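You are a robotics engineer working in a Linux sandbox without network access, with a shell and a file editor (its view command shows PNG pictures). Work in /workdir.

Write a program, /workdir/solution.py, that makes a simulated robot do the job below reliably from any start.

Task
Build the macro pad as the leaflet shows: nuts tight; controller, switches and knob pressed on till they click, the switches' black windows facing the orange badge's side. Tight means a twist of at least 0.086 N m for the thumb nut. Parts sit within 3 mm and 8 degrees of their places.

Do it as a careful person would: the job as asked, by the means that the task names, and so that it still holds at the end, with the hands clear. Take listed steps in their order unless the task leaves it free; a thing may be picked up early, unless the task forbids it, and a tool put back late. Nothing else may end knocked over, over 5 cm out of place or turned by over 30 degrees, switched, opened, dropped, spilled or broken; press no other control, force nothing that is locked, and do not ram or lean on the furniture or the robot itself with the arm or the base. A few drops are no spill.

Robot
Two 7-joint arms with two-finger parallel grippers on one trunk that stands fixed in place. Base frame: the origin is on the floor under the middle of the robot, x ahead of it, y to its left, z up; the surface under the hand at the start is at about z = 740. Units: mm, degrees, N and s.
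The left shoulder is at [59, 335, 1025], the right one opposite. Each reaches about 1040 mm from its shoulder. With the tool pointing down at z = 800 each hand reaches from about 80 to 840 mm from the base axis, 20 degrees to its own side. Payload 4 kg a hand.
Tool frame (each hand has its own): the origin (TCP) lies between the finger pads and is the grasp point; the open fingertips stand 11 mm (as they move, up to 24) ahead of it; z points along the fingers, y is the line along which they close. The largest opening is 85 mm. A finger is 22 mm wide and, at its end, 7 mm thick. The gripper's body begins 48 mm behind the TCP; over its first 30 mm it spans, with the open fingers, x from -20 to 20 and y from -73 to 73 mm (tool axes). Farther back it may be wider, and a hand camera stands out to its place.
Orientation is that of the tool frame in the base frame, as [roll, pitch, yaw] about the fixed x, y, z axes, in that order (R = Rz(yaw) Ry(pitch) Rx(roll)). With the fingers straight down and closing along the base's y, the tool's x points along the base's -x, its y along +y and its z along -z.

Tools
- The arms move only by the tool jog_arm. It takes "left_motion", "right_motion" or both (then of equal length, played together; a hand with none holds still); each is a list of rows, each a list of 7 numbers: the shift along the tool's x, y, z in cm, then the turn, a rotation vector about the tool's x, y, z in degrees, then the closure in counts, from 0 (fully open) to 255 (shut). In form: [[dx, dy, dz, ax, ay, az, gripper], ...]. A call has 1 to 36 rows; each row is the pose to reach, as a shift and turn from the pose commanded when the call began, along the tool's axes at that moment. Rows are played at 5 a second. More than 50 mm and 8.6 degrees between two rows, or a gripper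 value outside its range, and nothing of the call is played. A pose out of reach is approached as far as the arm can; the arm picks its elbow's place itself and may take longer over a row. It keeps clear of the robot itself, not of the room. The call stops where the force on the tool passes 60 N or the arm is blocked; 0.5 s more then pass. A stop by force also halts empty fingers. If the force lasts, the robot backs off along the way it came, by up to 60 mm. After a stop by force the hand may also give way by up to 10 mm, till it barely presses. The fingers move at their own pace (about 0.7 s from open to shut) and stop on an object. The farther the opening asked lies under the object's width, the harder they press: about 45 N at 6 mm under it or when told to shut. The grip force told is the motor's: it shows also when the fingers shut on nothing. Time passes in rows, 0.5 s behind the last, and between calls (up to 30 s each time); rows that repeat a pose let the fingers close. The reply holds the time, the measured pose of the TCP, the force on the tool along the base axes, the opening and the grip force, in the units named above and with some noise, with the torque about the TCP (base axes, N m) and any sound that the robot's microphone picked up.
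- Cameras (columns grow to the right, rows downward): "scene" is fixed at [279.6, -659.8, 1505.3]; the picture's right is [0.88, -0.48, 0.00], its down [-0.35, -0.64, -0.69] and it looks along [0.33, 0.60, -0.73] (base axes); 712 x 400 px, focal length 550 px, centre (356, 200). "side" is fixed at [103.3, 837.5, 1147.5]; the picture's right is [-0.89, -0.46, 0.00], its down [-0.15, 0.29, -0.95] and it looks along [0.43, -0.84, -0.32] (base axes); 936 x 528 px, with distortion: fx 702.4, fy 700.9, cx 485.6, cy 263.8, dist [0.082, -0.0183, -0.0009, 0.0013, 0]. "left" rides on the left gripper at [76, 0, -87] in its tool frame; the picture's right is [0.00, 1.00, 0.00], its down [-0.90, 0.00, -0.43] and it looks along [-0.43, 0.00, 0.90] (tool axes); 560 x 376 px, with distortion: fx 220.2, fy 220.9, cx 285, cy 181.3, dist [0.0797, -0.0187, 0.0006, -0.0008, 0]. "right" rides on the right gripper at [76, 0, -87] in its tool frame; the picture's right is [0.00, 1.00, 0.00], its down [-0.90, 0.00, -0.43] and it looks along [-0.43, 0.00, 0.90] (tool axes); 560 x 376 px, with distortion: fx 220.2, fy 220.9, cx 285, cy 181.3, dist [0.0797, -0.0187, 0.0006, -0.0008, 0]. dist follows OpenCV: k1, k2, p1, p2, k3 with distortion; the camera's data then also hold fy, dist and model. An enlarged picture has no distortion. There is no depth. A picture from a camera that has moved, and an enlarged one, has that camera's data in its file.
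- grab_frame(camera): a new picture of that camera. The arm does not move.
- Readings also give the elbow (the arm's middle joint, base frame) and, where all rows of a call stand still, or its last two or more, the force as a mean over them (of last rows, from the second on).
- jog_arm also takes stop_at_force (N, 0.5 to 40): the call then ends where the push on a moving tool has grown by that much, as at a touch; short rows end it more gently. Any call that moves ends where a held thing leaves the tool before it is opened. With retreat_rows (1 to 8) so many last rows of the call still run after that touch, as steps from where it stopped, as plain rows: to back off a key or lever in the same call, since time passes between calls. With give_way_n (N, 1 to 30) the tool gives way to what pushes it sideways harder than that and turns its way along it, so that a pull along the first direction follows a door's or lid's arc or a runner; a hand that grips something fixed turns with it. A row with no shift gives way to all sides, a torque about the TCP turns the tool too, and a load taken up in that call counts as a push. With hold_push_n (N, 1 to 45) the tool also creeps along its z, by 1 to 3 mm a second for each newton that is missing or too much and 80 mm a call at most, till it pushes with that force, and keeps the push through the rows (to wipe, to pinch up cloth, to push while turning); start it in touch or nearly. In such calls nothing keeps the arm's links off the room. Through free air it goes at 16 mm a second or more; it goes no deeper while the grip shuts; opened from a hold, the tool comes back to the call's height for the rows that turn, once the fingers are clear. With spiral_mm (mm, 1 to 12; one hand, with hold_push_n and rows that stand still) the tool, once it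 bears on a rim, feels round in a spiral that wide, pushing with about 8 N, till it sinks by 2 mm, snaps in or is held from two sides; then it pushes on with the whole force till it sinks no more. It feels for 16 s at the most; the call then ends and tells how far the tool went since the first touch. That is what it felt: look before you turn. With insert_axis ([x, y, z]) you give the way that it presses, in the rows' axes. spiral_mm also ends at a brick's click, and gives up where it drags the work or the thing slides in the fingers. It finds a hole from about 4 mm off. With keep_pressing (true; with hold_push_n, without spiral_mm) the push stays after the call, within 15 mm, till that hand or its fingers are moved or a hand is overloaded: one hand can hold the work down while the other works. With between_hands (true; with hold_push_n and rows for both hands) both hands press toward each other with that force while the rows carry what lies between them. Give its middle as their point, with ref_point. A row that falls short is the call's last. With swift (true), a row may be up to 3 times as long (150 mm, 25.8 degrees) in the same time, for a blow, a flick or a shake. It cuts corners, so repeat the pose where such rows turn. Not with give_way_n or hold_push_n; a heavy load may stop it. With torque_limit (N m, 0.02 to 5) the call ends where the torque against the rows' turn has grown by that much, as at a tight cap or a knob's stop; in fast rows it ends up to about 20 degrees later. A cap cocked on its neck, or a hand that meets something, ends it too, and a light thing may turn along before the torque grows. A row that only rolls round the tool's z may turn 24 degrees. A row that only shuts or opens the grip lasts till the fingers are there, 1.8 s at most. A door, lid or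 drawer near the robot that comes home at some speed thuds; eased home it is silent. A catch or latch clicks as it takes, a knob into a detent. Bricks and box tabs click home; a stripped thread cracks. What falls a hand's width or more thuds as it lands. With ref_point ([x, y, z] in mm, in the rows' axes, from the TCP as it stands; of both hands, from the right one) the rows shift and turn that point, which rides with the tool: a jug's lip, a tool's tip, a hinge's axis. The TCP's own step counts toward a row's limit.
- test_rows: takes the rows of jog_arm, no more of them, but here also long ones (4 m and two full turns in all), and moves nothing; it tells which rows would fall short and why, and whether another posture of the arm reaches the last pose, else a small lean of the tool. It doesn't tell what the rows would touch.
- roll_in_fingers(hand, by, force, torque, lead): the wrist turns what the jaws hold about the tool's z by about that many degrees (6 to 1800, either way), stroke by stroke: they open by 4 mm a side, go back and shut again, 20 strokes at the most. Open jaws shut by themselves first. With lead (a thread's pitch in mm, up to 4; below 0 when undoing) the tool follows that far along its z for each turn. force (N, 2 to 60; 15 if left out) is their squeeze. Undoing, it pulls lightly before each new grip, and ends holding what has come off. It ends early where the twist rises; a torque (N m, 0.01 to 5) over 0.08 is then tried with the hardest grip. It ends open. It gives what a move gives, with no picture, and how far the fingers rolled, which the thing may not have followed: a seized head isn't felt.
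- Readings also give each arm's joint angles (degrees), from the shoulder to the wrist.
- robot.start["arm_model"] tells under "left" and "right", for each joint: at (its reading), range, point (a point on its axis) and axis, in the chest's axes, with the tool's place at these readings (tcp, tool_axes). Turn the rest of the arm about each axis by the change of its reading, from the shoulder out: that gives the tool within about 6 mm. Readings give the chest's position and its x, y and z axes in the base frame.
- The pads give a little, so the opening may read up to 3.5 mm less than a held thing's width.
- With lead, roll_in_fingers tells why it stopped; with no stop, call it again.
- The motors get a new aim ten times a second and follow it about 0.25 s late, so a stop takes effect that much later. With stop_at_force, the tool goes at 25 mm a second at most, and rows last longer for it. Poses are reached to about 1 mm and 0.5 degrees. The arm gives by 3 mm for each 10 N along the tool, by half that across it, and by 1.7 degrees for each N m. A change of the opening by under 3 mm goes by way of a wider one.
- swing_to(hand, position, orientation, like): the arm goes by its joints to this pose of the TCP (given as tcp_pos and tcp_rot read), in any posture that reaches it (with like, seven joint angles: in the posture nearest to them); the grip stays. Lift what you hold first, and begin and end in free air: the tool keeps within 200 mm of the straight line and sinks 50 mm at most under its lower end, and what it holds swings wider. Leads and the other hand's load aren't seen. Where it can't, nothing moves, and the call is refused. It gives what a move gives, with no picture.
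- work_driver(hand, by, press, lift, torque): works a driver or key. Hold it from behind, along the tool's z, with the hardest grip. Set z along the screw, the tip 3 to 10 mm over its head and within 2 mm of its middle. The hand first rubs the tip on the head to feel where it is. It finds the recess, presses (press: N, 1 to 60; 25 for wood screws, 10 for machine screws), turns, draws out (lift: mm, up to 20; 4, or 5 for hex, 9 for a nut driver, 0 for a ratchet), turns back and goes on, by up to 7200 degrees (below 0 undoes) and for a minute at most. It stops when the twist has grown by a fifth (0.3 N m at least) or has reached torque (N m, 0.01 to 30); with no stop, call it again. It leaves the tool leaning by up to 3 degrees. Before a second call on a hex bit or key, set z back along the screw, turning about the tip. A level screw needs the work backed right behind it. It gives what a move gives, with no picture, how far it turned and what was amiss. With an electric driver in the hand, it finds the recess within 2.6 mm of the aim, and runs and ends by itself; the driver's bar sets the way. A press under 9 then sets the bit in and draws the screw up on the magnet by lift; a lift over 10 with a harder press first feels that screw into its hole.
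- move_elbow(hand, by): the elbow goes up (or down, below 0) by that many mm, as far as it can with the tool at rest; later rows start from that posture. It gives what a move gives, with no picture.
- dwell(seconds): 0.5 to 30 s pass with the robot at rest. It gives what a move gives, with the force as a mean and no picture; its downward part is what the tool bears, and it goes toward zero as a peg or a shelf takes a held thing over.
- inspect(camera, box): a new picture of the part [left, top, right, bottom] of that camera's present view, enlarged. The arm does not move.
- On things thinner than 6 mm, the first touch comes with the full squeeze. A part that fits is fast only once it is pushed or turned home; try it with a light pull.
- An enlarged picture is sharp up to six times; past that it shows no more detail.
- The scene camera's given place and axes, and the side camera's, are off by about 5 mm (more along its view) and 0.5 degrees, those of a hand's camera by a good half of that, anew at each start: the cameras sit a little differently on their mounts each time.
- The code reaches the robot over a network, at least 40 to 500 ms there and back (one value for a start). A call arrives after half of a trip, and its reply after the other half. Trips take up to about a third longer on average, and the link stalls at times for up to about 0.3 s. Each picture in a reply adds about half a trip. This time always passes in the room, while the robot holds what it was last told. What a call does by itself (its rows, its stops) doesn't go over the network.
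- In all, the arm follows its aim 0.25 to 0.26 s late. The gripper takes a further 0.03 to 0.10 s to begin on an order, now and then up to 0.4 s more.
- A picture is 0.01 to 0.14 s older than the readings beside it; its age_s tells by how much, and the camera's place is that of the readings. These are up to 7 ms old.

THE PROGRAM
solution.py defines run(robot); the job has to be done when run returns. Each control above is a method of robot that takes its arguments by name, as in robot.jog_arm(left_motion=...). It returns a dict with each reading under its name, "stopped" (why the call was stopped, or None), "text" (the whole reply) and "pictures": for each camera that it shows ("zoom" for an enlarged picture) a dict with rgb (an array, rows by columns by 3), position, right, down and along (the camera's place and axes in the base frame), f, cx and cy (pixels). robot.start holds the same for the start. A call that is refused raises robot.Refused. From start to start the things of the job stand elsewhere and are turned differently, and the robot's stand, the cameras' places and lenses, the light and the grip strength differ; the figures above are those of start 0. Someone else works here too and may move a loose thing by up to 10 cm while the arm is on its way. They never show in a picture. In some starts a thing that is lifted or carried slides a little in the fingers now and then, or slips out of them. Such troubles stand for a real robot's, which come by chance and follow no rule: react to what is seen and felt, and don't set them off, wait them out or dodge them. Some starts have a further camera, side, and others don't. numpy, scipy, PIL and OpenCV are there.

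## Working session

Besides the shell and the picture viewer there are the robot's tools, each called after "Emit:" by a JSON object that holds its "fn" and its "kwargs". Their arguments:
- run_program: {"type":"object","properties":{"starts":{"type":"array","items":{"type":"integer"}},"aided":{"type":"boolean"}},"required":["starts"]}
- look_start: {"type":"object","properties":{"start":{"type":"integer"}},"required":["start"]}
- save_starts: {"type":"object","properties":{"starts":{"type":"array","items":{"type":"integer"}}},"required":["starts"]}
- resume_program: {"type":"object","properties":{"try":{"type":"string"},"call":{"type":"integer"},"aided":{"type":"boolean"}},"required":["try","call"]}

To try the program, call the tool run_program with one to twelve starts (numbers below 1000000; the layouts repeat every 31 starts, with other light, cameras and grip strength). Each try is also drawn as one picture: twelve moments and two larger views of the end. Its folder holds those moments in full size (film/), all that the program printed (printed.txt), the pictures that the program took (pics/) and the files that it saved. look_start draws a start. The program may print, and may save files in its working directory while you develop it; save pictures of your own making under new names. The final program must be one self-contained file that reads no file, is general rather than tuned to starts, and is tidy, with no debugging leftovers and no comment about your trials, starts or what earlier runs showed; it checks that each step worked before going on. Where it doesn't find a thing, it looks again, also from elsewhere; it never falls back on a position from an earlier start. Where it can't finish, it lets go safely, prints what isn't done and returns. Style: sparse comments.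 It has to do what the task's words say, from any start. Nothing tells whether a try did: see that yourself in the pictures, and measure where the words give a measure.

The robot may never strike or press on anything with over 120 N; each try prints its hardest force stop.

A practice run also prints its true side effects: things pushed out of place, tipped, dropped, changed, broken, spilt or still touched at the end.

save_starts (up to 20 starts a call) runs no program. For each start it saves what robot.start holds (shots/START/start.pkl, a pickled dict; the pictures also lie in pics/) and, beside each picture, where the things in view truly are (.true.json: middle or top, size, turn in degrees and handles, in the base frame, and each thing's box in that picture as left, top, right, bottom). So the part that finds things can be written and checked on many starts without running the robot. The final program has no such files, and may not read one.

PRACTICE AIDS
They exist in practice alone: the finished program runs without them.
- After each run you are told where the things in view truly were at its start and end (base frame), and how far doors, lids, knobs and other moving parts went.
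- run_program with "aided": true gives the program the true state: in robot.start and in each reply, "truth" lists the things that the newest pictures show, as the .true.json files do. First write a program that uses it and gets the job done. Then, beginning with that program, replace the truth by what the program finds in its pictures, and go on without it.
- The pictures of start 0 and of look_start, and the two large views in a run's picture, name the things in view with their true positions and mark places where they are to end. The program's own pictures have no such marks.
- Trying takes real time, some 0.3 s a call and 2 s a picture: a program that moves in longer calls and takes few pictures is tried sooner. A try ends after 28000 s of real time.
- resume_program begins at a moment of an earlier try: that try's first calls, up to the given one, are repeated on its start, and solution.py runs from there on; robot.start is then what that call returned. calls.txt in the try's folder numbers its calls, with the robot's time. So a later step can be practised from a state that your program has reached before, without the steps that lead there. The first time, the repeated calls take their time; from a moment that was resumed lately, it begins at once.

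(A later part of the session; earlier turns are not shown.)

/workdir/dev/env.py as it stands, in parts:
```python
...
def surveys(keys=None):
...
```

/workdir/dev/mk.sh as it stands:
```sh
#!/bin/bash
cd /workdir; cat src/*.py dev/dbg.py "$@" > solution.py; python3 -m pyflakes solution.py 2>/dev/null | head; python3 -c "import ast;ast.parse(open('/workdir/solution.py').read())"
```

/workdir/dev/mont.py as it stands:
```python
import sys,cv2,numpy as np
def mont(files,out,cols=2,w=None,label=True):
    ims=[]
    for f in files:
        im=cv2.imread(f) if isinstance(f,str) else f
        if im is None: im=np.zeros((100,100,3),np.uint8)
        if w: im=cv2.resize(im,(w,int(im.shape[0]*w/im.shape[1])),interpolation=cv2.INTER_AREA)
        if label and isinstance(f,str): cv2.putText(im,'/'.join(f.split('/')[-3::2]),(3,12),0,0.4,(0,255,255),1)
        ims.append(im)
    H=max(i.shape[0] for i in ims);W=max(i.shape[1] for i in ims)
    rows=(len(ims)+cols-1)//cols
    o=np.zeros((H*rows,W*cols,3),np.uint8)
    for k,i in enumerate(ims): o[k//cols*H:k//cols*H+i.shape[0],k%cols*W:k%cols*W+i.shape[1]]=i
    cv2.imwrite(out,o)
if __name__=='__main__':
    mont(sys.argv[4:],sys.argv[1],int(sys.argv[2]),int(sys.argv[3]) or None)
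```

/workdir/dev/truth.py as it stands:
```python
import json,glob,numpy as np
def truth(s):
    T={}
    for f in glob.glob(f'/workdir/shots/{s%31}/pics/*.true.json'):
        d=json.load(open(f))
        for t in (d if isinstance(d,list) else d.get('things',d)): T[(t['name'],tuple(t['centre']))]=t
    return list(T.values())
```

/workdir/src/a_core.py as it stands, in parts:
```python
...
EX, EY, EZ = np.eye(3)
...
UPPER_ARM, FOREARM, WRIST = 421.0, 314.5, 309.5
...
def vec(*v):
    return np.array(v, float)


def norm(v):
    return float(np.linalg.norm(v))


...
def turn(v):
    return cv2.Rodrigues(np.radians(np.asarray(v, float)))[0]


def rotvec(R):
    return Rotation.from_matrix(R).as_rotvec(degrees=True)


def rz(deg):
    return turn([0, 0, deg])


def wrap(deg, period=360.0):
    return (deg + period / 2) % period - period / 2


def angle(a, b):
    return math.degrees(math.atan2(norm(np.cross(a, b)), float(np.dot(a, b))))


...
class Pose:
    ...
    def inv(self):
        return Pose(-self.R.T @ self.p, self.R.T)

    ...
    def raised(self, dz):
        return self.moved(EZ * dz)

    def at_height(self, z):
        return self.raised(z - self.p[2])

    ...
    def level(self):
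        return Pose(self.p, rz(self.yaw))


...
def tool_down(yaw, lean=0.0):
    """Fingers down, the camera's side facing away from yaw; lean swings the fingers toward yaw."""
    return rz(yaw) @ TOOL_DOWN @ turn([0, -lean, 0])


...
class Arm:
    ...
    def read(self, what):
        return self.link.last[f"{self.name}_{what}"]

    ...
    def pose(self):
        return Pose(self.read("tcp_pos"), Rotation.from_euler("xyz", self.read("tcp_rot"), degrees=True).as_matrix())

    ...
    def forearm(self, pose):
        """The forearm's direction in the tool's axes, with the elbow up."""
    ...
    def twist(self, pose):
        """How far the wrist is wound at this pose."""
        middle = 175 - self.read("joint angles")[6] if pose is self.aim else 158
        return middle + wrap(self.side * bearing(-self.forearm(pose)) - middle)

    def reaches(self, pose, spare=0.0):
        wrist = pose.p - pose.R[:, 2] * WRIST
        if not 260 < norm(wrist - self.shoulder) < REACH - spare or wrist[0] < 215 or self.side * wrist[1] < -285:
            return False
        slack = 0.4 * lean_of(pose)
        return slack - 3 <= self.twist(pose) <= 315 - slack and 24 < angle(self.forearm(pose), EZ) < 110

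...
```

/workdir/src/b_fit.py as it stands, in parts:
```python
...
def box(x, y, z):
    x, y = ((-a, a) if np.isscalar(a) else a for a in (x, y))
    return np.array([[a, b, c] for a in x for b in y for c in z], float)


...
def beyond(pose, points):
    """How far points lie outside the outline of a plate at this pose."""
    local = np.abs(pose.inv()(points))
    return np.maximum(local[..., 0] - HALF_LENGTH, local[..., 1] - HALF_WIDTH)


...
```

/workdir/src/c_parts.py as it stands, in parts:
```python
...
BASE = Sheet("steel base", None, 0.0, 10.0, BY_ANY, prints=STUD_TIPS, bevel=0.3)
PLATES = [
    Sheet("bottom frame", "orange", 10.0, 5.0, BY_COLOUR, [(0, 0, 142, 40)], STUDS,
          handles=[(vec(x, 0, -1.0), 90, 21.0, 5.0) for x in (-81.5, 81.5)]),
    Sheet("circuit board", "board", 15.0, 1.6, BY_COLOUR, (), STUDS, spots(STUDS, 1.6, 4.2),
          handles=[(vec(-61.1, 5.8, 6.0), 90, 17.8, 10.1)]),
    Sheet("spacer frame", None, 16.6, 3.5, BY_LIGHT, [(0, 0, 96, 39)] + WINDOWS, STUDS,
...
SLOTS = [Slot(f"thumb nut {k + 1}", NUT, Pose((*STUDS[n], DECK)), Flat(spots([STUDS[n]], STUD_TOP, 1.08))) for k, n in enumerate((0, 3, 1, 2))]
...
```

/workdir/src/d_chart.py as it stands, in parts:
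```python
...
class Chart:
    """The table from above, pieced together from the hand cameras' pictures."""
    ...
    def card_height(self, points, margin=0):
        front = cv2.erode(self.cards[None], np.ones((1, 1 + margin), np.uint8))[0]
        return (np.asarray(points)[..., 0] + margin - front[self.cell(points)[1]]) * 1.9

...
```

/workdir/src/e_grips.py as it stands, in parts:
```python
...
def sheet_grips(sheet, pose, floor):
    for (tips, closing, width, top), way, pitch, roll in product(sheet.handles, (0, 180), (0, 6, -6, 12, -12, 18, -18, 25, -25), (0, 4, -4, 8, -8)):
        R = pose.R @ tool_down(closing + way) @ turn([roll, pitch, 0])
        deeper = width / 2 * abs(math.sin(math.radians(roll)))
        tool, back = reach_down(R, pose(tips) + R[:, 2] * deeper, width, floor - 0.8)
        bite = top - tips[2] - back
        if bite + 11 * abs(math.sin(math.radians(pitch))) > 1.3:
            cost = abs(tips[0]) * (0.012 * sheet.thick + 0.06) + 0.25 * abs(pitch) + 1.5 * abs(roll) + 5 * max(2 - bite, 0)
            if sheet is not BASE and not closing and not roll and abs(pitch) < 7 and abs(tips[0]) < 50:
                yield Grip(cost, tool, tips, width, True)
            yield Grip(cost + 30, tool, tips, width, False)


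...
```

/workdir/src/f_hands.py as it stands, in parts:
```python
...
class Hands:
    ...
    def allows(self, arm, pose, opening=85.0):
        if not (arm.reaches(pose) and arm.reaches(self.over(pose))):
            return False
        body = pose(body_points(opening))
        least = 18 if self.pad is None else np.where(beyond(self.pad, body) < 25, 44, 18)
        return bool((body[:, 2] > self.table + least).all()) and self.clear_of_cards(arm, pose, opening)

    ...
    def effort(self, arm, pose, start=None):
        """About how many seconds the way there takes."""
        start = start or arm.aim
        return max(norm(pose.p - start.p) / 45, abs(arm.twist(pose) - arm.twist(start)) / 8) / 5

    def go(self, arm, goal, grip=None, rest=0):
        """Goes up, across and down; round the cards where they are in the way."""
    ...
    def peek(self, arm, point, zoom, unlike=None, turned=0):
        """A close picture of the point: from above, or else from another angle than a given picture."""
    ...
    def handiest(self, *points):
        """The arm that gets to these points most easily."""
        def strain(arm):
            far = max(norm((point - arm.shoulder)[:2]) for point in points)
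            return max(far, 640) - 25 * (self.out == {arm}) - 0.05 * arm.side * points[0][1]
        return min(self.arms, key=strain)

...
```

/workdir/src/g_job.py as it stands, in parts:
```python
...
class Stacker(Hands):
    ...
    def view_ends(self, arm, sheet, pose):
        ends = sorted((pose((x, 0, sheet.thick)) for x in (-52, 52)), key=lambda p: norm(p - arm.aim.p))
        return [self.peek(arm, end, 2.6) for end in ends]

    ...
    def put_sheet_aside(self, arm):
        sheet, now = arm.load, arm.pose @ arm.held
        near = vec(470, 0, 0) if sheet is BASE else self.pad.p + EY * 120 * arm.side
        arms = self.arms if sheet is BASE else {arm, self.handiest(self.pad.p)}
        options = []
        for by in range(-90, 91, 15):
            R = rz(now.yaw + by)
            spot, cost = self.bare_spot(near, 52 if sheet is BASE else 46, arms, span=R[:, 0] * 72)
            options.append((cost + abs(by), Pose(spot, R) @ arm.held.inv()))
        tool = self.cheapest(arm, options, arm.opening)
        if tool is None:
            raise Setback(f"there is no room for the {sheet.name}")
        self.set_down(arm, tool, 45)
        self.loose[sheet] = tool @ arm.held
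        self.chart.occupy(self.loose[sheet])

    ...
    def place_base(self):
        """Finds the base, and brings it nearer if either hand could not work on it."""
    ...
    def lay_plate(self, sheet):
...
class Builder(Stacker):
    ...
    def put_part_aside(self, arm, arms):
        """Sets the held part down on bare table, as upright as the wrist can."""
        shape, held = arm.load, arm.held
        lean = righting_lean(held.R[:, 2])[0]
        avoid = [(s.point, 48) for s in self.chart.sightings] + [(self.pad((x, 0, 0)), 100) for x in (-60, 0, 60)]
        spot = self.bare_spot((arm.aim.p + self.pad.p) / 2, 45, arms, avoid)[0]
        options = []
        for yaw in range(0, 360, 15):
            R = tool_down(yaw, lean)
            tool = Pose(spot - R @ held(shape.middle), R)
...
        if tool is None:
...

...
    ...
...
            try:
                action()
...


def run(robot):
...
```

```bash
            tool = tool.raised(self.table - (tool @ held)(shape.corners)[:, 2].min())
            awkward = sum(not arm.reaches(grip.tool) for grip in final_grips(shape, (tool @ held).level(), 0)) if not shape.round else 0
            options.append((self.effort(arm, tool) + 3 * awkward, tool))
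        tool = self.cheapest(arm, options, arm.opening + SPARE_OPENING)
        if tool is None:
            raise Setback(f"there is no room for the {shape.name}")
        self.set_down(arm, tool, 16)
        self.chart.sightings.append(Sighting(spot + EZ * 10, {shape: 2.0}, 0, 35))

    def fit_part(self, slot):
        shape = slot.shape
        for _ in range(7):
            arm, pose, above = self.find_part(slot)
            clutter = Clutter([above], pose(shape.corners), self.table, 45)
            clutter.add_plate(self.pad, DECK)
            floor = max(pose(shape.corners)[:, 2].min(), self.table)
            place = (self.pad @ slot.pose).p

            def onward(grip):
                held = grip.tool.inv() @ pose
                R = self.mounting_turn(arm, slot, held)
                tool = Pose(place - R @ held.p, R)
                return self.effort(arm, tool, grip.tool) if arm.reaches(tool, 3) and arm.reaches(self.over(tool)) and self.stage(arm, R, place) else math.inf

            grip = self.choose(arm, [*final_grips(shape, pose, floor), *moving_grips(shape, pose, floor)], clutter, onward)
            self.take(arm, shape, pose, grip)
            if grip.final and self.mount(arm, slot):
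                self.mounted.append(slot)
                return
            self.put_part_aside(arm, {arm, self.handiest(place)})
        raise Setback(f"the {slot.name} did not go into its place")

    def take_stock(self):
        """Surveys the table and the pad afresh."""
        self.survey()
        self.loose = {}
        if self.pad is None:
            return
        views = self.find_pad()
        self.chart.sightings = [s for s in self.chart.sightings if beyond(self.pad, s.point) > 7 and abs(s.point[1]) < 490]
        for view in views if self.stack[-1] is PLATES[-1] else ():
            for seen in spot_things(view, self.table + 17):
                at = self.pad.inv()(seen.point)
                near = min(SLOTS, key=lambda slot: norm((at - slot.pose.p)[:2]))
                if norm((at - near.pose.p)[:2]) < (15 if near.shape is CONTROLLER else 6):
                    seen.odds = {} if near in self.mounted else {shape: odds for shape, odds in seen.odds.items() if shape in (YELLOW, NUT, KNOB)}
                seen.odds = {shape: 3 * odds for shape, odds in seen.odds.items() if odds > 0.4}
                if seen.odds and beyond(self.pad, seen.point) < 12 and all(norm((seen.point - s.point)[:2]) > 10 for s in self.chart.sightings):
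                    note("stray", at, {shape.name: round(odds, 2) for shape, odds in seen.odds.items()})
                    self.chart.sightings.append(seen)

    def free_hands(self):
        for arm in self.arms:
            arm.resync()
            if arm.load and arm.holds():
                if arm.load in SHAPES:
                    self.put_part_aside(arm, [arm])
                else:
                    self.put_sheet_aside(arm)
            arm.load = None

    def steps(self):
        yield "survey of the table", self.survey
        for arm in self.arms:
            yield f"calibration of the {arm.name} camera", partial(self.calibrate, arm)
        yield BASE.name, self.place_base
        for sheet in PLATES:
            yield sheet.name, partial(self.lay_plate, sheet)
        yield "survey of the small parts", self.take_stock
        for slot in SLOTS:
            yield slot.name, partial(self.fit_part, slot)

    def persist(self, name, step):
        for attempt in range(8):
            try:
                if attempt:
                    self.free_hands()
                    self.take_stock()
                step()
                return True
            except Exception as trouble:
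                print(f"{name}: {trouble}")
                note("TROUBLE", trouble_text(trouble))
        return False

    def build(self, first=0):
        """Does the steps in their order and returns the names of those that are not done."""
        steps = list(self.steps())
        for k, (name, step) in list(enumerate(steps))[first:]:
            note("STEP", k, name, checkpoint(self, k))
            if not self.persist(name, step):
                return [name for name, _ in steps[k:]]
        return []

    def finish(self):
        for action in (self.free_hands, *(partial(self.park, arm) for arm in self.arms)):
            try:
                action()
            except Setback as trouble:
                print(f"While clearing the hands: {trouble}")


def run(robot):
    builder = Builder(robot)
    left = builder.build()
    builder.finish()
    print("Not done: " + ", ".join(left) if left else "The macro pad is built.")
E
python3 - <<'E'
p='src/a_core.py'; s=open(p).read()
s=s.replace('from collections import namedtuple','from collections import namedtuple\nfrom functools import partial\nfrom itertools import product')
s=s.replace('''

class GiveUp(Exception):
    """The job cannot go on."""
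''','')
open(p,'w').write(s)
p='src/c_parts.py'; s=open(p).read()
s=s.replace('''# For mounting: where the fingertips go, the turn of their closing line, the width there, and how far above its seat the part hovers.
# For moving it about: the part's waist and its widths there along x and y.
Hold = namedtuple("Hold", "tips closing width hover waist spans")''','''# For mounting: where the fingertips go, the turn of their closing line, the width there, the part's top, the height above
# its seat at which it hovers, and that at which a stop means a miss. For moving it about: its waist and the widths there.
Hold = namedtuple("Hold", "tips closing width top hover rim waist spans")''')
s=s.replace('Hold((0, 0, 3.7), 0, 10.6, 9.5,','Hold((0, 0, 3.7), 0, 10.6, 6.2, 9.0, 2.8,')
s=s.replace('Hold((0, 0, 5.5), 0, 15.6, 9.0,','Hold((0, 0, 5.5), 0, 15.6, 10.5, 9.0, 5.0,')
s=s.replace('Hold((0, 0, 7.0), 0, 17.7, 13.0,','Hold((0, 0, 7.0), 0, 17.7, 16.0, 12.5, 7.0,')
s=s.replace('Hold((0, -6.7, 5.0), 90, 18.1, 6.5,','Hold((0, -6.7, 5.0), 90, 18.1, 7.8, 6.5, 2.9,')
s=s.replace('''Slot = namedtuple("Slot", "name shape pose marks")''','''Slot = namedtuple("Slot", "name shape pose marks")''')
open(p,'w').write(s)
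p='src/d_chart.py'; s=open(p).read()
s=s.replace('''    def __init__(self, point, odds, quality):
        self.point, self.odds, self.quality = point, odds, quality''','''    def __init__(self, point, odds, quality, leeway=16):
        self.point, self.odds, self.quality, self.leeway = point, odds, quality, leeway''')
open(p,'w').write(s)
E
cat >> dev/dbg.py <<'E'

import traceback
def trouble_text(t):
    return str(t) if isinstance(t,Setback) else traceback.format_exc()
_STOP=[99]
def _named():
    return {**{s.name:s for s in SHAPES+PLATES+[BASE]},**{'slot:'+s.name:s for s in SLOTS}}
def _plain(o):
    if isinstance(o,Slot): return ('@','slot:'+o.name)
    if isinstance(o,(Shape,Sheet)): return ('@',o.name)
    if isinstance(o,Arm): return ('@',o.name)
    if isinstance(o,View):
        d={k:v for k,v in o.__dict__.items() if k not in('cache','rgb')}; d['cache']={}
        return ('view',_plain(d),cv2.imencode('.png',o.rgb)[1])
    if isinstance(o,dict): return ('dict',[(_plain(k),_plain(v)) for k,v in o.items()])
    if isinstance(o,(list,set,tuple)): return (type(o).__name__,[_plain(v) for v in o])
    if isinstance(o,(Pose,Chart,Sighting)): return ('obj',type(o).__name__,_plain({k:v for k,v in o.__dict__.items() if k not in('grid',)}))
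    if isinstance(o,np.ndarray) and o.size>1e4: return ('big',o.astype(np.float16))
    return o
def _back(o,names):
    if not isinstance(o,tuple): return o
    if o[0]=='@': return names[o[1]]
    if o[0]=='big': return o[1].astype(np.float32)
    if o[0]=='dict': return {_back(k,names):_back(v,names) for k,v in o[1]}
    if o[0]=='view':
        v=View.__new__(View); v.__dict__.update(_back(o[1],names)); v.rgb=cv2.imdecode(o[2],1); return v
    if o[0]=='obj':
        c=globals()[o[1]]; v=c.__new__(c); v.__dict__.update(_back(o[2],names))
        if c is Chart: v.grid=level_grid((600,0),v.table+8,v.STEP,401,621)
        return v
    return {'list':list,'set':set,'tuple':tuple}[o[0]](_back(v,names) for v in o[1])
class Stop(BaseException): pass
_chart=[None,None]
def checkpoint(job,k):
    d={a:b for a,b in job.__dict__.items() if a not in('link','arms','chart')}
    arms=[{a:b for a,b in arm.__dict__.items() if a not in('link',)} for arm in job.arms]
    for a in arms: a['lens']={**a['lens'],'rgb':np.zeros((376,560,3),np.uint8)[:,:,:1]}
    if job.chart is not None and job.chart is not _chart[0]:
        _chart[:]=job.chart,f'chart_{k}.pkl'; pickle.dump(_plain(job.chart),open(_chart[1],'wb'))
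    lens=[a.pop('lens') for a in arms]
    pickle.dump((_plain(d),_plain(arms),[{**l,'rgb':None} for l in lens],_chart[1],_plain(job.chart.sightings) if job.chart else None,_calls[0],_n[0]),open(f'state_{k}.pkl','wb'))
    if k>=_STOP[0]: raise Stop()
    return f'call {_calls[0]}'
def restore(robot,run,k):
    d,arms,lens,chart,sightings,calls,n=pickle.load(open(f'/workdir/runs/{run}/state_{k}.pkl','rb'))
    robot.start={**robot.start,'pictures':{h:{**l,'rgb':np.zeros((376,560,3),np.uint8)} for h,l in zip(('left','right'),lens)}}
    if 'left_tcp_pos' not in robot.start: robot.start={**robot.start,**robot.dwell(seconds=0.5),'pictures':robot.start['pictures']}; calls+=1
    robot.start.setdefault('chest position',[0,0,1024.8])
    job=Builder(robot); names={**_named(),**{a.name:a for a in job.arms}}
    job.__dict__.update(_back(d,names))
    for a,b in zip(job.arms,_back(arms,names)): a.__dict__.update(b)
    job.chart=_back(pickle.load(open(f'/workdir/runs/{run}/{chart}','rb')),names); job.chart.sightings=_back(sightings,names)
    _calls[0]=calls; _link[0]=job.link
    return job
def dev_run(robot,stop=99,resume=None):
    _STOP[0]=stop
    job=restore(robot,*resume) if resume else Builder(robot)
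    try: print('LEFT',job.build(resume[1] if resume else 0))
    except Stop: pass
    job.finish(); note('END'); print(' '*900)
E
cat > dev/go.sh <<'E'
#!/bin/bash
# usage: go.sh STOP [RUN STEP]
cd /workdir
if [ -n "$2" ]; then R="('$2',$3)"; else R=None; fi
echo "def run(robot): dev_run(robot,$1,$R)" > /tmp/main.py; dev/mk.sh /tmp/main.py
[ -n "$2" ] && grep "STEP $3 " runs/$2/printed.txt
exit 0
E
chmod +x dev/go.sh; dev/go.sh 9; python3 -c "
import sys; sys.path.insert(0,'dev')
from env import *
print(len(SLOTS),[len(s.marks) for s in PLATES+[BASE]])"
```

```text
16 [330, 274, 358, 468, 210]
```

```bash
cd /workdir/dev; cat > mock.py <<'E'
import sys,os
os.chdir('/tmp')
exec(open('/workdir/dev/env.py').read())
from truth import truth
class Mock:
    class Refused(Exception): pass
    def __init__(s,n):
        s.start=pickle.load(open(f'/workdir/shots/{n%31}/start.pkl','rb')); s.r={k:v for k,v in s.start.items() if k!='pictures'}
        s.pose={h:Pose(s.r[h+'_tcp_pos'],Rotation.from_euler('xyz',s.r[h+'_tcp_rot'],degrees=True).as_matrix()) for h in('left','right')}
        s.r['right_joint angles']=s.r['left_joint angles']=[0,30,0,90,0,70,17]; s.width=0; s.job=None; s.tw={}; s.bad=0
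    def jog_arm(s,**k):
        for h in ('left','right'):
            rows=k.get(h+'_motion')
            if not rows: continue
            assert len(rows)<=36
            arm=next(a for a in s.job.arms if a.name==h)
            prev=s.pose[h]; base=prev
            for r in rows:
                q=base@Pose(vec(*r[:3])*10,turn(r[3:6]))
                assert norm(q.p-prev.p)<50 and norm(rotvec(q.R@prev.R.T))<8.6,(norm(q.p-prev.p),norm(rotvec(q.R@prev.R.T)))
                t=arm.twist(q); t0=s.tw.get(h,t); t=t0+wrap(t-t0); s.tw[h]=t
                st=norm(q.p-q.R[:,2]*WRIST-arm.shoulder); b=angle(arm.forearm(q),EZ)
                if not -9<t<335 or st>729 or not 12<b<118: s.bad+=1; print('   BAD',h,q.p,round(t),round(st),round(b))
                prev=q
            s.pose[h]=q; s.r[h+'_tcp_pos']=q.p.tolist(); s.r[h+'_tcp_rot']=Rotation.from_matrix(q.R).as_euler('xyz',degrees=True).tolist()
            s.r[h+'_opening']=max((255-r[6])/3,s.width if s.width else 0)
        s.r['time']+=len(rows or k['left_motion'])/5+.8
        return {**s.r,'stopped':'x' if k.get('stop_at_force') in(3,) else None,'text':'snap' if k.get('stop_at_force')==8 else ''}
    def inspect(s,camera,box):
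        s.r['time']+=2
        z=560/(box[2]-box[0]); return {'text':'','pictures':{'zoom':dict(rgb=np.full((376,560,3),128,np.uint8),f=220*z,cx=(285-box[0])*z,cy=(181-box[1])*z)}}
    def roll_in_fingers(s,**k): return {**s.r,'stopped':'x','text':'torque asked','fingers rolled':2100}
def trial(n,vs,small=True):
    m=Mock(n); job=Builder(m); m.job=job; T=truth(n)
    job.chart=Chart(740,vs); job.table=740.
    true={}
    for sh in PLATES+[BASE]:
        t=next(t for t in T if sh.name in t['name']); R=rz(t['yaw'])
        if t['tilt']: R=R@turn([0,t['tilt']*(1 if R[0,0]>0 else -1),0])
        true[sh]=Pose((*t['centre'][:2],t['foot_top_z'][0]+(8.5 if t['tilt'] else 0)),R)
    def measure(arm,sheet,guess):
        print('   guess err',sheet.name,guess.p-true[sheet].p,wrap(guess.yaw-true[sheet].yaw,180)); return true[sheet],job.view_ends(arm,sheet,true[sheet])
    job.measure=measure
    take=job.take
    def take2(arm,thing,pose,grip): m.width=grip.width; take(arm,thing,pose,grip)
    job.take=take2
    let=job.let_go
    def let2(arm,*a):
        if arm.load in true: true[arm.load]=(arm.pose@arm.held).level().at_height(740)
        else: last[0]=(arm.pose@arm.held)
        m.width=0; let(arm,*a)
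    job.let_go=let2; last=[None]
    globals()['refine']=lambda shape,pose,*a,**k:(pose,1. if pose.tilt<.1 and abs(pose.p[2]-740-getattr(shape,'seat',0))<.1 else .9)
    job.survey=lambda:None
    job.place_base()
    for sh in PLATES: job.lay_plate(sh)
    rng=np.random.default_rng(n)
    def find_part(slot):
        sh=slot.shape
        if last[0] is None:
            R=rz(rng.uniform(0,360))@turn([rng.choice([0,0,0,20,30,72,110,119,140]) if sh.folds==4 else 0,0,0])@rz(90*rng.integers(4))
            p=Pose((rng.uniform(340,760),rng.uniform(-420,265),0),R)
            while beyond(job.pad,p.p+EZ*740)<25 or job.chart.card_height(p.p,25)>0: p=Pose((rng.uniform(340,830),rng.uniform(-420,265),0),R)
        else:
            p=last[0]
            if p.tilt<35: p=p.level()
        p=p.raised(740-p(sh.corners)[:,2].min()); last[0]=None
        print('  part',sh.name,p)
        arm=job.handiest(p.p,(job.pad@slot.pose).p); a=job.peek(arm,p.p,3.2); job.peek(arm,p.p,3.6,unlike=a); return arm,p,a
    job.find_part=find_part; job.feel_for_hole=lambda *a:None; job.press_at=lambda *a:(0,True)
    for slot in SLOTS if small else (): last[0]=None; job.fit_part(slot); m.width=0
    job.finish(); print('RESULT',n,'time',m.r['time'],'bad',m.bad)
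_refine=refine
keys=[int(a) for a in sys.argv[1:]]
for n,vs in surveys(keys).items():
    refine=_refine
    try: trial(n,vs)
    except Exception: traceback.print_exc()
E
time python3 mock.py 32 > /tmp/o.txt 2>&1; grep -v "SOUND\|held\|took\|slot\|marks\|pressed\|nut at\|rolled\|nut top" /tmp/o.txt | cut -c1-200 | head -90
```

```text
[0 0s] bottom frame chart (0.8, 0.9, <[750. 328. 748.] tilt 0.0 yaw 96.0>)
[0 0s] circuit board chart (0.73, 0.9, <[506. 270. 748.] tilt 0.0 yaw 112.0>)
[0 0s] spacer frame chart (0.66, 0.9, <[578. 312. 748.] tilt 0.0 yaw 96.0>)
[0 0s] switch plate chart (0.68, 0.9, <[834. 336. 748.] tilt 0.0 yaw 96.0>)
[0 0s] steel base chart (0.76, 1.0, <[540.  90. 740.] tilt 0.0 yaw 0.0>)
   guess err steel base [0. 3. 0.] -2.0
   guess err bottom frame [ 8.  2. -4.] 1.0
[9 18s] grip left final cost 0.0 2.3 lean 0.0 at [ 0.   0.  -1.8] crowd 0.0
[18 37s] lowered False <[ 0.  -0.   2.5] tilt 0.0 yaw 0.0>
[24 45s] laid <[0. 0. 0.] tilt 0.0 yaw -0.0> 1.0 ends [0. 0.]
   guess err circuit board [4. 0. 8.] 2.0
[28 54s] grip left final cost 0.0 5.1 lean 0.0 at [ 0.   0.  -1.8] crowd 0.0
[37 75s] lowered False <[-0.  -0.   2.5] tilt 0.0 yaw -0.0>
[43 84s] laid <[0. 0. 0.] tilt 0.0 yaw -0.0> 1.0 ends [0. 0.]
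   guess err spacer frame [ 5.  1. -4.] 1.0
[47 92s] grip left final cost 0.0 4.18 lean 0.0 at [ 0.   0.  -1.8] crowd 0.0
[56 112s] lowered False <[-0.  -0.   2.5] tilt 0.0 yaw -0.0>
[62 120s] laid <[0. 0. 0.] tilt 0.0 yaw -0.0> 1.0 ends [0. 0.]
   guess err switch plate [ 7.  3. -4.] 1.0
[66 131s] grip left moving cost 39.38 40.5 lean 12.0 at [-81.85   5.    -2.5 ] crowd 0.0
[72 147s] set down -6.0 lean 12.0 opening 20.3
   guess err switch plate [0. 0. 0.] 4.263256414560601e-14
[78 156s] grip left final cost 7.37 13.11 lean 6.0 at [20.   0.  -1.8] crowd 0.0
[87 177s] lowered False <[0.  0.  2.5] tilt 0.0 yaw -0.0>
[93 185s] laid <[0. 0. 0.] tilt 0.0 yaw -0.0> 1.0 ends [0. 0.]
  part thumb nut <[ 498.4  -198.79  740.04] tilt 0.0 yaw -32.3>
[97 194s] grip left final cost 0.0 1.66 lean 0.0 at [0.  0.  5.5] crowd 0.0
  part thumb nut <[748.34 242.28 740.04] tilt 0.0 yaw 67.2>
[115 225s] grip left final cost 0.0 1.69 lean 0.0 at [0.  0.  5.5] crowd 0.0
  part thumb nut <[ 533.08 -202.8   740.04] tilt 0.0 yaw 61.7>
[133 254s] grip left final cost 0.0 1.66 lean 0.0 at [0.  0.  5.5] crowd 0.0
  part thumb nut <[592.51 205.42 740.04] tilt 0.0 yaw 105.3>
[151 283s] grip left final cost 0.0 1.1 lean 0.0 at [0.  0.  5.5] crowd 0.0
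  part controller <[ 512.4  -315.61  740.  ] tilt 0.0 yaw 147.0>
[170 316s] grip right final cost 0.0 4.38 lean 0.0 at [ 0.  -6.7  5. ] crowd 0.0
  part green switch <[595.27 199.81 747.74] tilt 30.0 yaw -75.4>
[187 352s] grip left final cost 0.0 5.43 lean 30.0 at [0.  0.  3.7] crowd 0.0
  part green switch <[681.28 238.83 748.25] tilt 0.0 yaw 3.1>
[203 386s] grip left final cost 0.0 5.26 lean 0.0 at [0.  0.  3.7] crowd 0.0
  part yellow switch <[ 402.71 -196.11  747.74] tilt 30.0 yaw 148.0>
[220 420s] grip left moving cost 27.5 28.3 lean 0.0 at [0.  0.  0.4] crowd 0.0
[226 434s] set down -6.0 lean 30.0 opening 15.4
  part yellow switch <[ 458.   -122.    748.25] tilt 0.0 yaw -180.0>
[232 443s] grip left final cost 0.0 1.29 lean 0.0 at [0.  0.  3.7] crowd 0.0
  part yellow switch <[359.57 213.3  748.25] tilt 0.0 yaw 131.6>
[248 472s] grip left moving cost 27.98 28.25 lean 12.0 at [0.  0.  0.4] crowd 0.0
[254 485s] set down -6.0 lean 12.0 opening 15.4
  part yellow switch <[440.   178.   748.25] tilt 0.0 yaw 105.0>
[260 494s] grip left final cost 0.0 4.24 lean 0.0 at [0.  0.  3.7] crowd 0.0
  part yellow switch <[ 754.66 -124.82  747.42] tilt 72.0 yaw -31.0>
[277 533s] grip right moving cost 28.3 28.57 lean 20.0 at [0.  0.  0.4] crowd 0.0
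[283 548s] set down -6.0 lean 52.0 opening 15.4
  part yellow switch <[ 458.   -176.    748.25] tilt 0.0 yaw -15.0>
[289 558s] grip right final cost 0.0 4.8 lean 0.0 at [0.  0.  3.7] crowd 0.0
  part yellow switch <[679.7   71.2  747.74] tilt 30.0 yaw 17.5>
[306 596s] grip left moving cost 27.5 28.11 lean 0.0 at [0.  0.  0.4] crowd 0.0
[312 609s] set down -6.0 lean 30.0 opening 15.4
  part yellow switch <[662.   220.   748.25] tilt 0.0 yaw 30.0>
[318 618s] grip left final cost 0.0 4.51 lean 0.0 at [0.  0.  3.7] crowd 0.0
  part yellow switch <[ 730.98 -233.58  747.89] tilt 110.0 yaw -48.5>
[335 656s] grip right moving cost 40.75 45.08 lean 38.0 at [0.  0.  0.4] crowd 0.0
[343 684s] set down -6.0 lean 52.0 opening 15.4
  part yellow switch <[ 410.13 -104.23  748.25] tilt 0.0 yaw -150.0>
[349 694s] grip right final cost 0.0 3.28 lean 0.0 at [0.  0.  3.7] crowd 0.0
  part yellow switch <[557.96 224.41 748.25] tilt 0.0 yaw -136.2>
[366 731s] grip left final cost 0.0 1.25 lean 0.0 at [0.  0.  3.7] crowd 0.0
  part yellow switch <[549.02 217.29 748.25] tilt 0.0 yaw 32.1>
[382 760s] grip left final cost 0.0 4.83 lean 0.0 at [0.  0.  3.7] crowd 0.0
  part yellow switch <[ 682.44 -224.29  748.79] tilt 140.0 yaw -2.0>
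[399 798s] grip right moving cost 62.51 64.81 lean 30.0 at [0.  0.  0.4] crowd 0.0
Traceback (most recent call last):
  File "/workdir/dev/mock.py", line 77, in <module>
    try: trial(n,vs)
         ~~~~~^^^^^^
  File "/workdir/dev/mock.py", line 71, in trial
  File "/workdir/src/g_job.py", line 427, in fit_part
    self.put_part_aside(arm, {arm, self.handiest(place)})
    ~~~~~~~~~~~~~~~~~~~^^^^^^^^^^^^^^^^^^^^^^^^^^^^^^^^^^
  File "/workdir/src/g_job.py", line 403, in put_part_aside
    raise Setback(f"there is no room for the {shape.name}")
Setback: there is no room for the yellow switch
real	0m42.772s
user	0m42.358s
sys	0m1.005s
```

```bash
cd /workdir; python3 - <<'E'
p='src/g_job.py'; s=open(p).read()
s=s.replace('''        for yaw in range(0, 360, 15):
            R = tool_down(yaw, lean)
''','''        for yaw, share in product(range(0, 360, 15), (1, 0.9, 0.75, 0.5)):
            R = tool_down(yaw, lean * share)
''')
s=s.replace('''options.append((self.effort(arm, tool) + 3 * awkward, tool))''','''options.append((self.effort(arm, tool) + 3 * awkward + abs(lean) * (1 - share) * 2, tool))''')
s=s.replace('''            options.append((cost + abs(by), Pose(spot, R) @ arm.held.inv()))''','''            awkward = sum(not arm.reaches(Pose(spot + EZ * 20, R @ tool_down(way))) for way in (0, 180))
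            options.append((cost + abs(by) + 60 * awkward, Pose(spot, R) @ arm.held.inv()))''')
open(p,'w').write(s)
p='src/e_grips.py'; s=open(p).read()
s=s.replace('5 * max(2 - bite, 0)','25 * max(2 - bite, 0)')
open(p,'w').write(s)
E
cd dev; (python3 mock.py 32 34 38 43 > /tmp/o1.txt 2>&1 &  python3 mock.py 4 5 8 9 13 > /tmp/o2.txt 2>&1; wait); cat /tmp/o1.txt /tmp/o2.txt | grep -v "SOUND\|held\|took\|slot\|marks\|pressed\|nut at\|rolled\|nut top\|chart\|lowered\|laid\|final cost 0.0\|part \|0.   0.   0.4\|0.  0.  0.4\|set down.*15.4" | cut -c1-170 | head -120
```

```text
   guess err steel base [0. 3. 0.] -2.0
   guess err bottom frame [ 8.  2. -4.] 1.0
   guess err circuit board [4. 0. 8.] 2.0
   guess err spacer frame [ 5.  1. -4.] 1.0
   guess err switch plate [ 7.  3. -4.] 1.0
[66 131s] grip left moving cost 39.38 40.5 lean 12.0 at [-81.85   5.    -2.5 ] crowd 0.0
[72 147s] set down -6.0 lean 12.0 opening 20.3
   guess err switch plate [0. 0. 0.] 2.842170943040401e-14
[78 156s] grip left final cost 24.6 30.65 lean 6.0 at [20.   0.  -1.8] crowd 0.0
RESULT 32 time 915.6000000000016 bad 0
   guess err steel base [-2.  0.  0.] 1.0
[458 10s] grip left moving cost 30.0 31.22 lean 0.0 at [0. 0. 2.] crowd 0.0
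[464 26s] set down -6.0 lean 0.0 opening 56.0
   guess err steel base [-0.  0.  0.] -5.684341886080802e-14
   guess err bottom frame [ 1.  2. -4.] 2.0
   guess err circuit board [-2.  -1.  -0.5] -2.0
   guess err switch plate [ 1. -1. -4.] 2.0
[497 91s] grip left moving cost 34.5 36.06 lean 13.0 at [ 0.   0.  -1.8] crowd 0.0
[503 106s] set down -6.0 lean 18.0 opening 56.0
   guess err circuit board [ 0. -0.  0.] 0.0
   guess err spacer frame [-4.  0. -4.] 2.0
   guess err switch plate [0. 0. 0.] 0.0
RESULT 34 time 878.4000000000013 bad 0
   guess err steel base [ 0. -2.  0.] 3.0
[893 9s] grip left moving cost 30.0 30.43 lean 0.0 at [0. 0. 2.] crowd 0.0
[899 24s] set down -6.0 lean 0.0 opening 56.0
   guess err steel base [0. 0. 0.] 0.0
   guess err bottom frame [ 6.  4. -4.] 1.0
   guess err circuit board [ 0. -1.  8.] 0.0
   guess err spacer frame [ 4.  4. -4.] 1.0
   guess err switch plate [ 9.  5. -4.] 1.0
[967 151s] grip left moving cost 40.88 44.72 lean 18.0 at [-81.85   5.    -2.5 ] crowd 0.0
[973 169s] set down -6.0 lean 18.0 opening 20.3
   guess err switch plate [ 0. -0.  0.] -2.842170943040401e-14
[1017 248s] grip left moving cost 31.48 31.7 lean 12.0 at [0.  0.  7.5] crowd 0.0
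[1023 261s] set down -6.0 lean 12.0 opening 15.6
RESULT 38 time 1032.2000000000019 bad 0
   guess err steel base [1. 2. 0.] 1.0
   guess err bottom frame [ 3.  2. -4.] 2.0
   guess err circuit board [-8.  -4.  -0.5] 0.0
   guess err switch plate [ 2.  2. -4.] 1.0
[1436 67s] grip left moving cost 34.5 36.36 lean 12.0 at [ 0.   0.  -1.8] crowd 0.0
[1442 84s] set down -6.0 lean 18.0 opening 56.0
   guess err circuit board [-0.  0.  0.] -5.684341886080802e-14
   guess err spacer frame [ 1.  3. -4.] 2.0
   guess err switch plate [0. 0. 0.] 0.0
[1505 201s] grip left moving cost 27.98 28.22 lean 12.0 at [0.  0.  7.5] crowd 0.0
[1511 216s] set down -6.0 lean 12.0 opening 15.6
[1867 926s] grip right moving cost 27.98 28.32 lean 12.0 at [0. 0. 9.] crowd 0.0
[1873 939s] set down -6.0 lean 12.0 opening 17.7
RESULT 43 time 977.8000000000019 bad 0
   guess err steel base [ 0. -2.  0.] -1.0
   guess err bottom frame [-2. -2. -4.] 0.0
   guess err circuit board [-2.  -2.  -0.5] -2.0
   guess err switch plate [ 0. -1. -4.] 0.0
   guess err spacer frame [-1. -1. -4.] 0.0
[52 100s] grip left final cost 1.5 6.72 lean 6.0 at [ 0.   0.  -1.8] crowd 0.0
   guess err switch plate [0. 0. 0.] 0.0
RESULT 4 time 964.6000000000016 bad 0
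   guess err steel base [ 1. -3.  0.] -1.0
   guess err bottom frame [ 4.  1. -4.] 1.0
   guess err circuit board [ 2.  0. -4.] 1.0
   guess err spacer frame [ 4. -1. -4.] 1.0
   guess err switch plate [ 4.  2. -4.] 1.0
[604 244s] grip left moving cost 27.98 28.49 lean 12.0 at [0.  0.  7.5] crowd 0.0
[610 256s] set down -6.0 lean 12.0 opening 15.6
RESULT 5 time 909.4000000000016 bad 0
   guess err steel base [ 1. -1.  0.] 1.0
   guess err bottom frame [ 2.  0. -4.] -2.0
   guess err circuit board [ 0.  2. -4.] -2.0
   guess err spacer frame [ 0.  1. -4.] -2.0
   guess err switch plate [ 2.  1. -4.] -2.0
[1065 257s] grip right moving cost 27.98 28.22 lean 12.0 at [0.  0.  7.5] crowd 0.0
[1071 271s] set down -6.0 lean 12.0 opening 15.6
RESULT 8 time 867.0000000000015 bad 0
   guess err steel base [ 1. -2.  0.] 0.0
   guess err bottom frame [ 0.  2. -4.] -1.0
   guess err circuit board [-2.  3. -4.] -1.0
   guess err spacer frame [-1.  2. -4.] -1.0
   guess err switch plate [ 0.  3. -4.] -1.0
[1487 238s] grip right moving cost 27.98 28.24 lean 12.0 at [0.  0.  7.5] crowd 0.0
[1493 251s] set down -6.0 lean 12.0 opening 15.6
[1518 296s] grip left moving cost 27.98 28.22 lean 12.0 at [0.  0.  7.5] crowd 0.0
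[1524 308s] set down -6.0 lean 12.0 opening 15.6
RESULT 9 time 1110.6000000000024 bad 0
   guess err steel base [-1.  0.  0.] -0.9999999999999858
[1918 10s] grip right moving cost 36.0 36.91 lean 4.0 at [0. 0. 2.] crowd 0.0
[1924 25s] set down -6.0 lean 4.0 opening 56.0
   guess err steel base [0. 0. 0.] -2.842170943040401e-14
   guess err bottom frame [ 3.  2. -4.] 1.0
   guess err circuit board [ 2.  1. -4.] 1.0
   guess err spacer frame [ 0.  2. -4.] 1.0
   guess err switch plate [ 5.  1. -4.] 1.0
[1993 166s] grip left moving cost 39.38 40.84 lean 12.0 at [-81.85   5.    -2.5 ] crowd 0.0
[1999 181s] set down -6.0 lean 12.0 opening 20.3
   guess err switch plate [ 0. -0.  0.] 0.0
[2043 264s] grip right moving cost 27.98 28.3 lean 12.0 at [0.  0.  7.5] crowd 0.0
[2049 277s] set down -6.0 lean 12.0 opening 15.6
[2390 968s] grip right moving cost 27.98 28.35 lean 12.0 at [0. 0. 9.] crowd 0.0
[2396 980s] set down -6.0 lean 12.0 opening 17.7
RESULT 13 time 1020.6000000000022 bad 0
```

```bash
cd /workdir; sed -i 's/np.where(beyond(self.pad, body) < 25, 44, 18)/np.where(beyond(self.pad, body) < 20, 38, 18)/' src/f_hands.py; dev/go.sh 10
```

```text
(no output)
```

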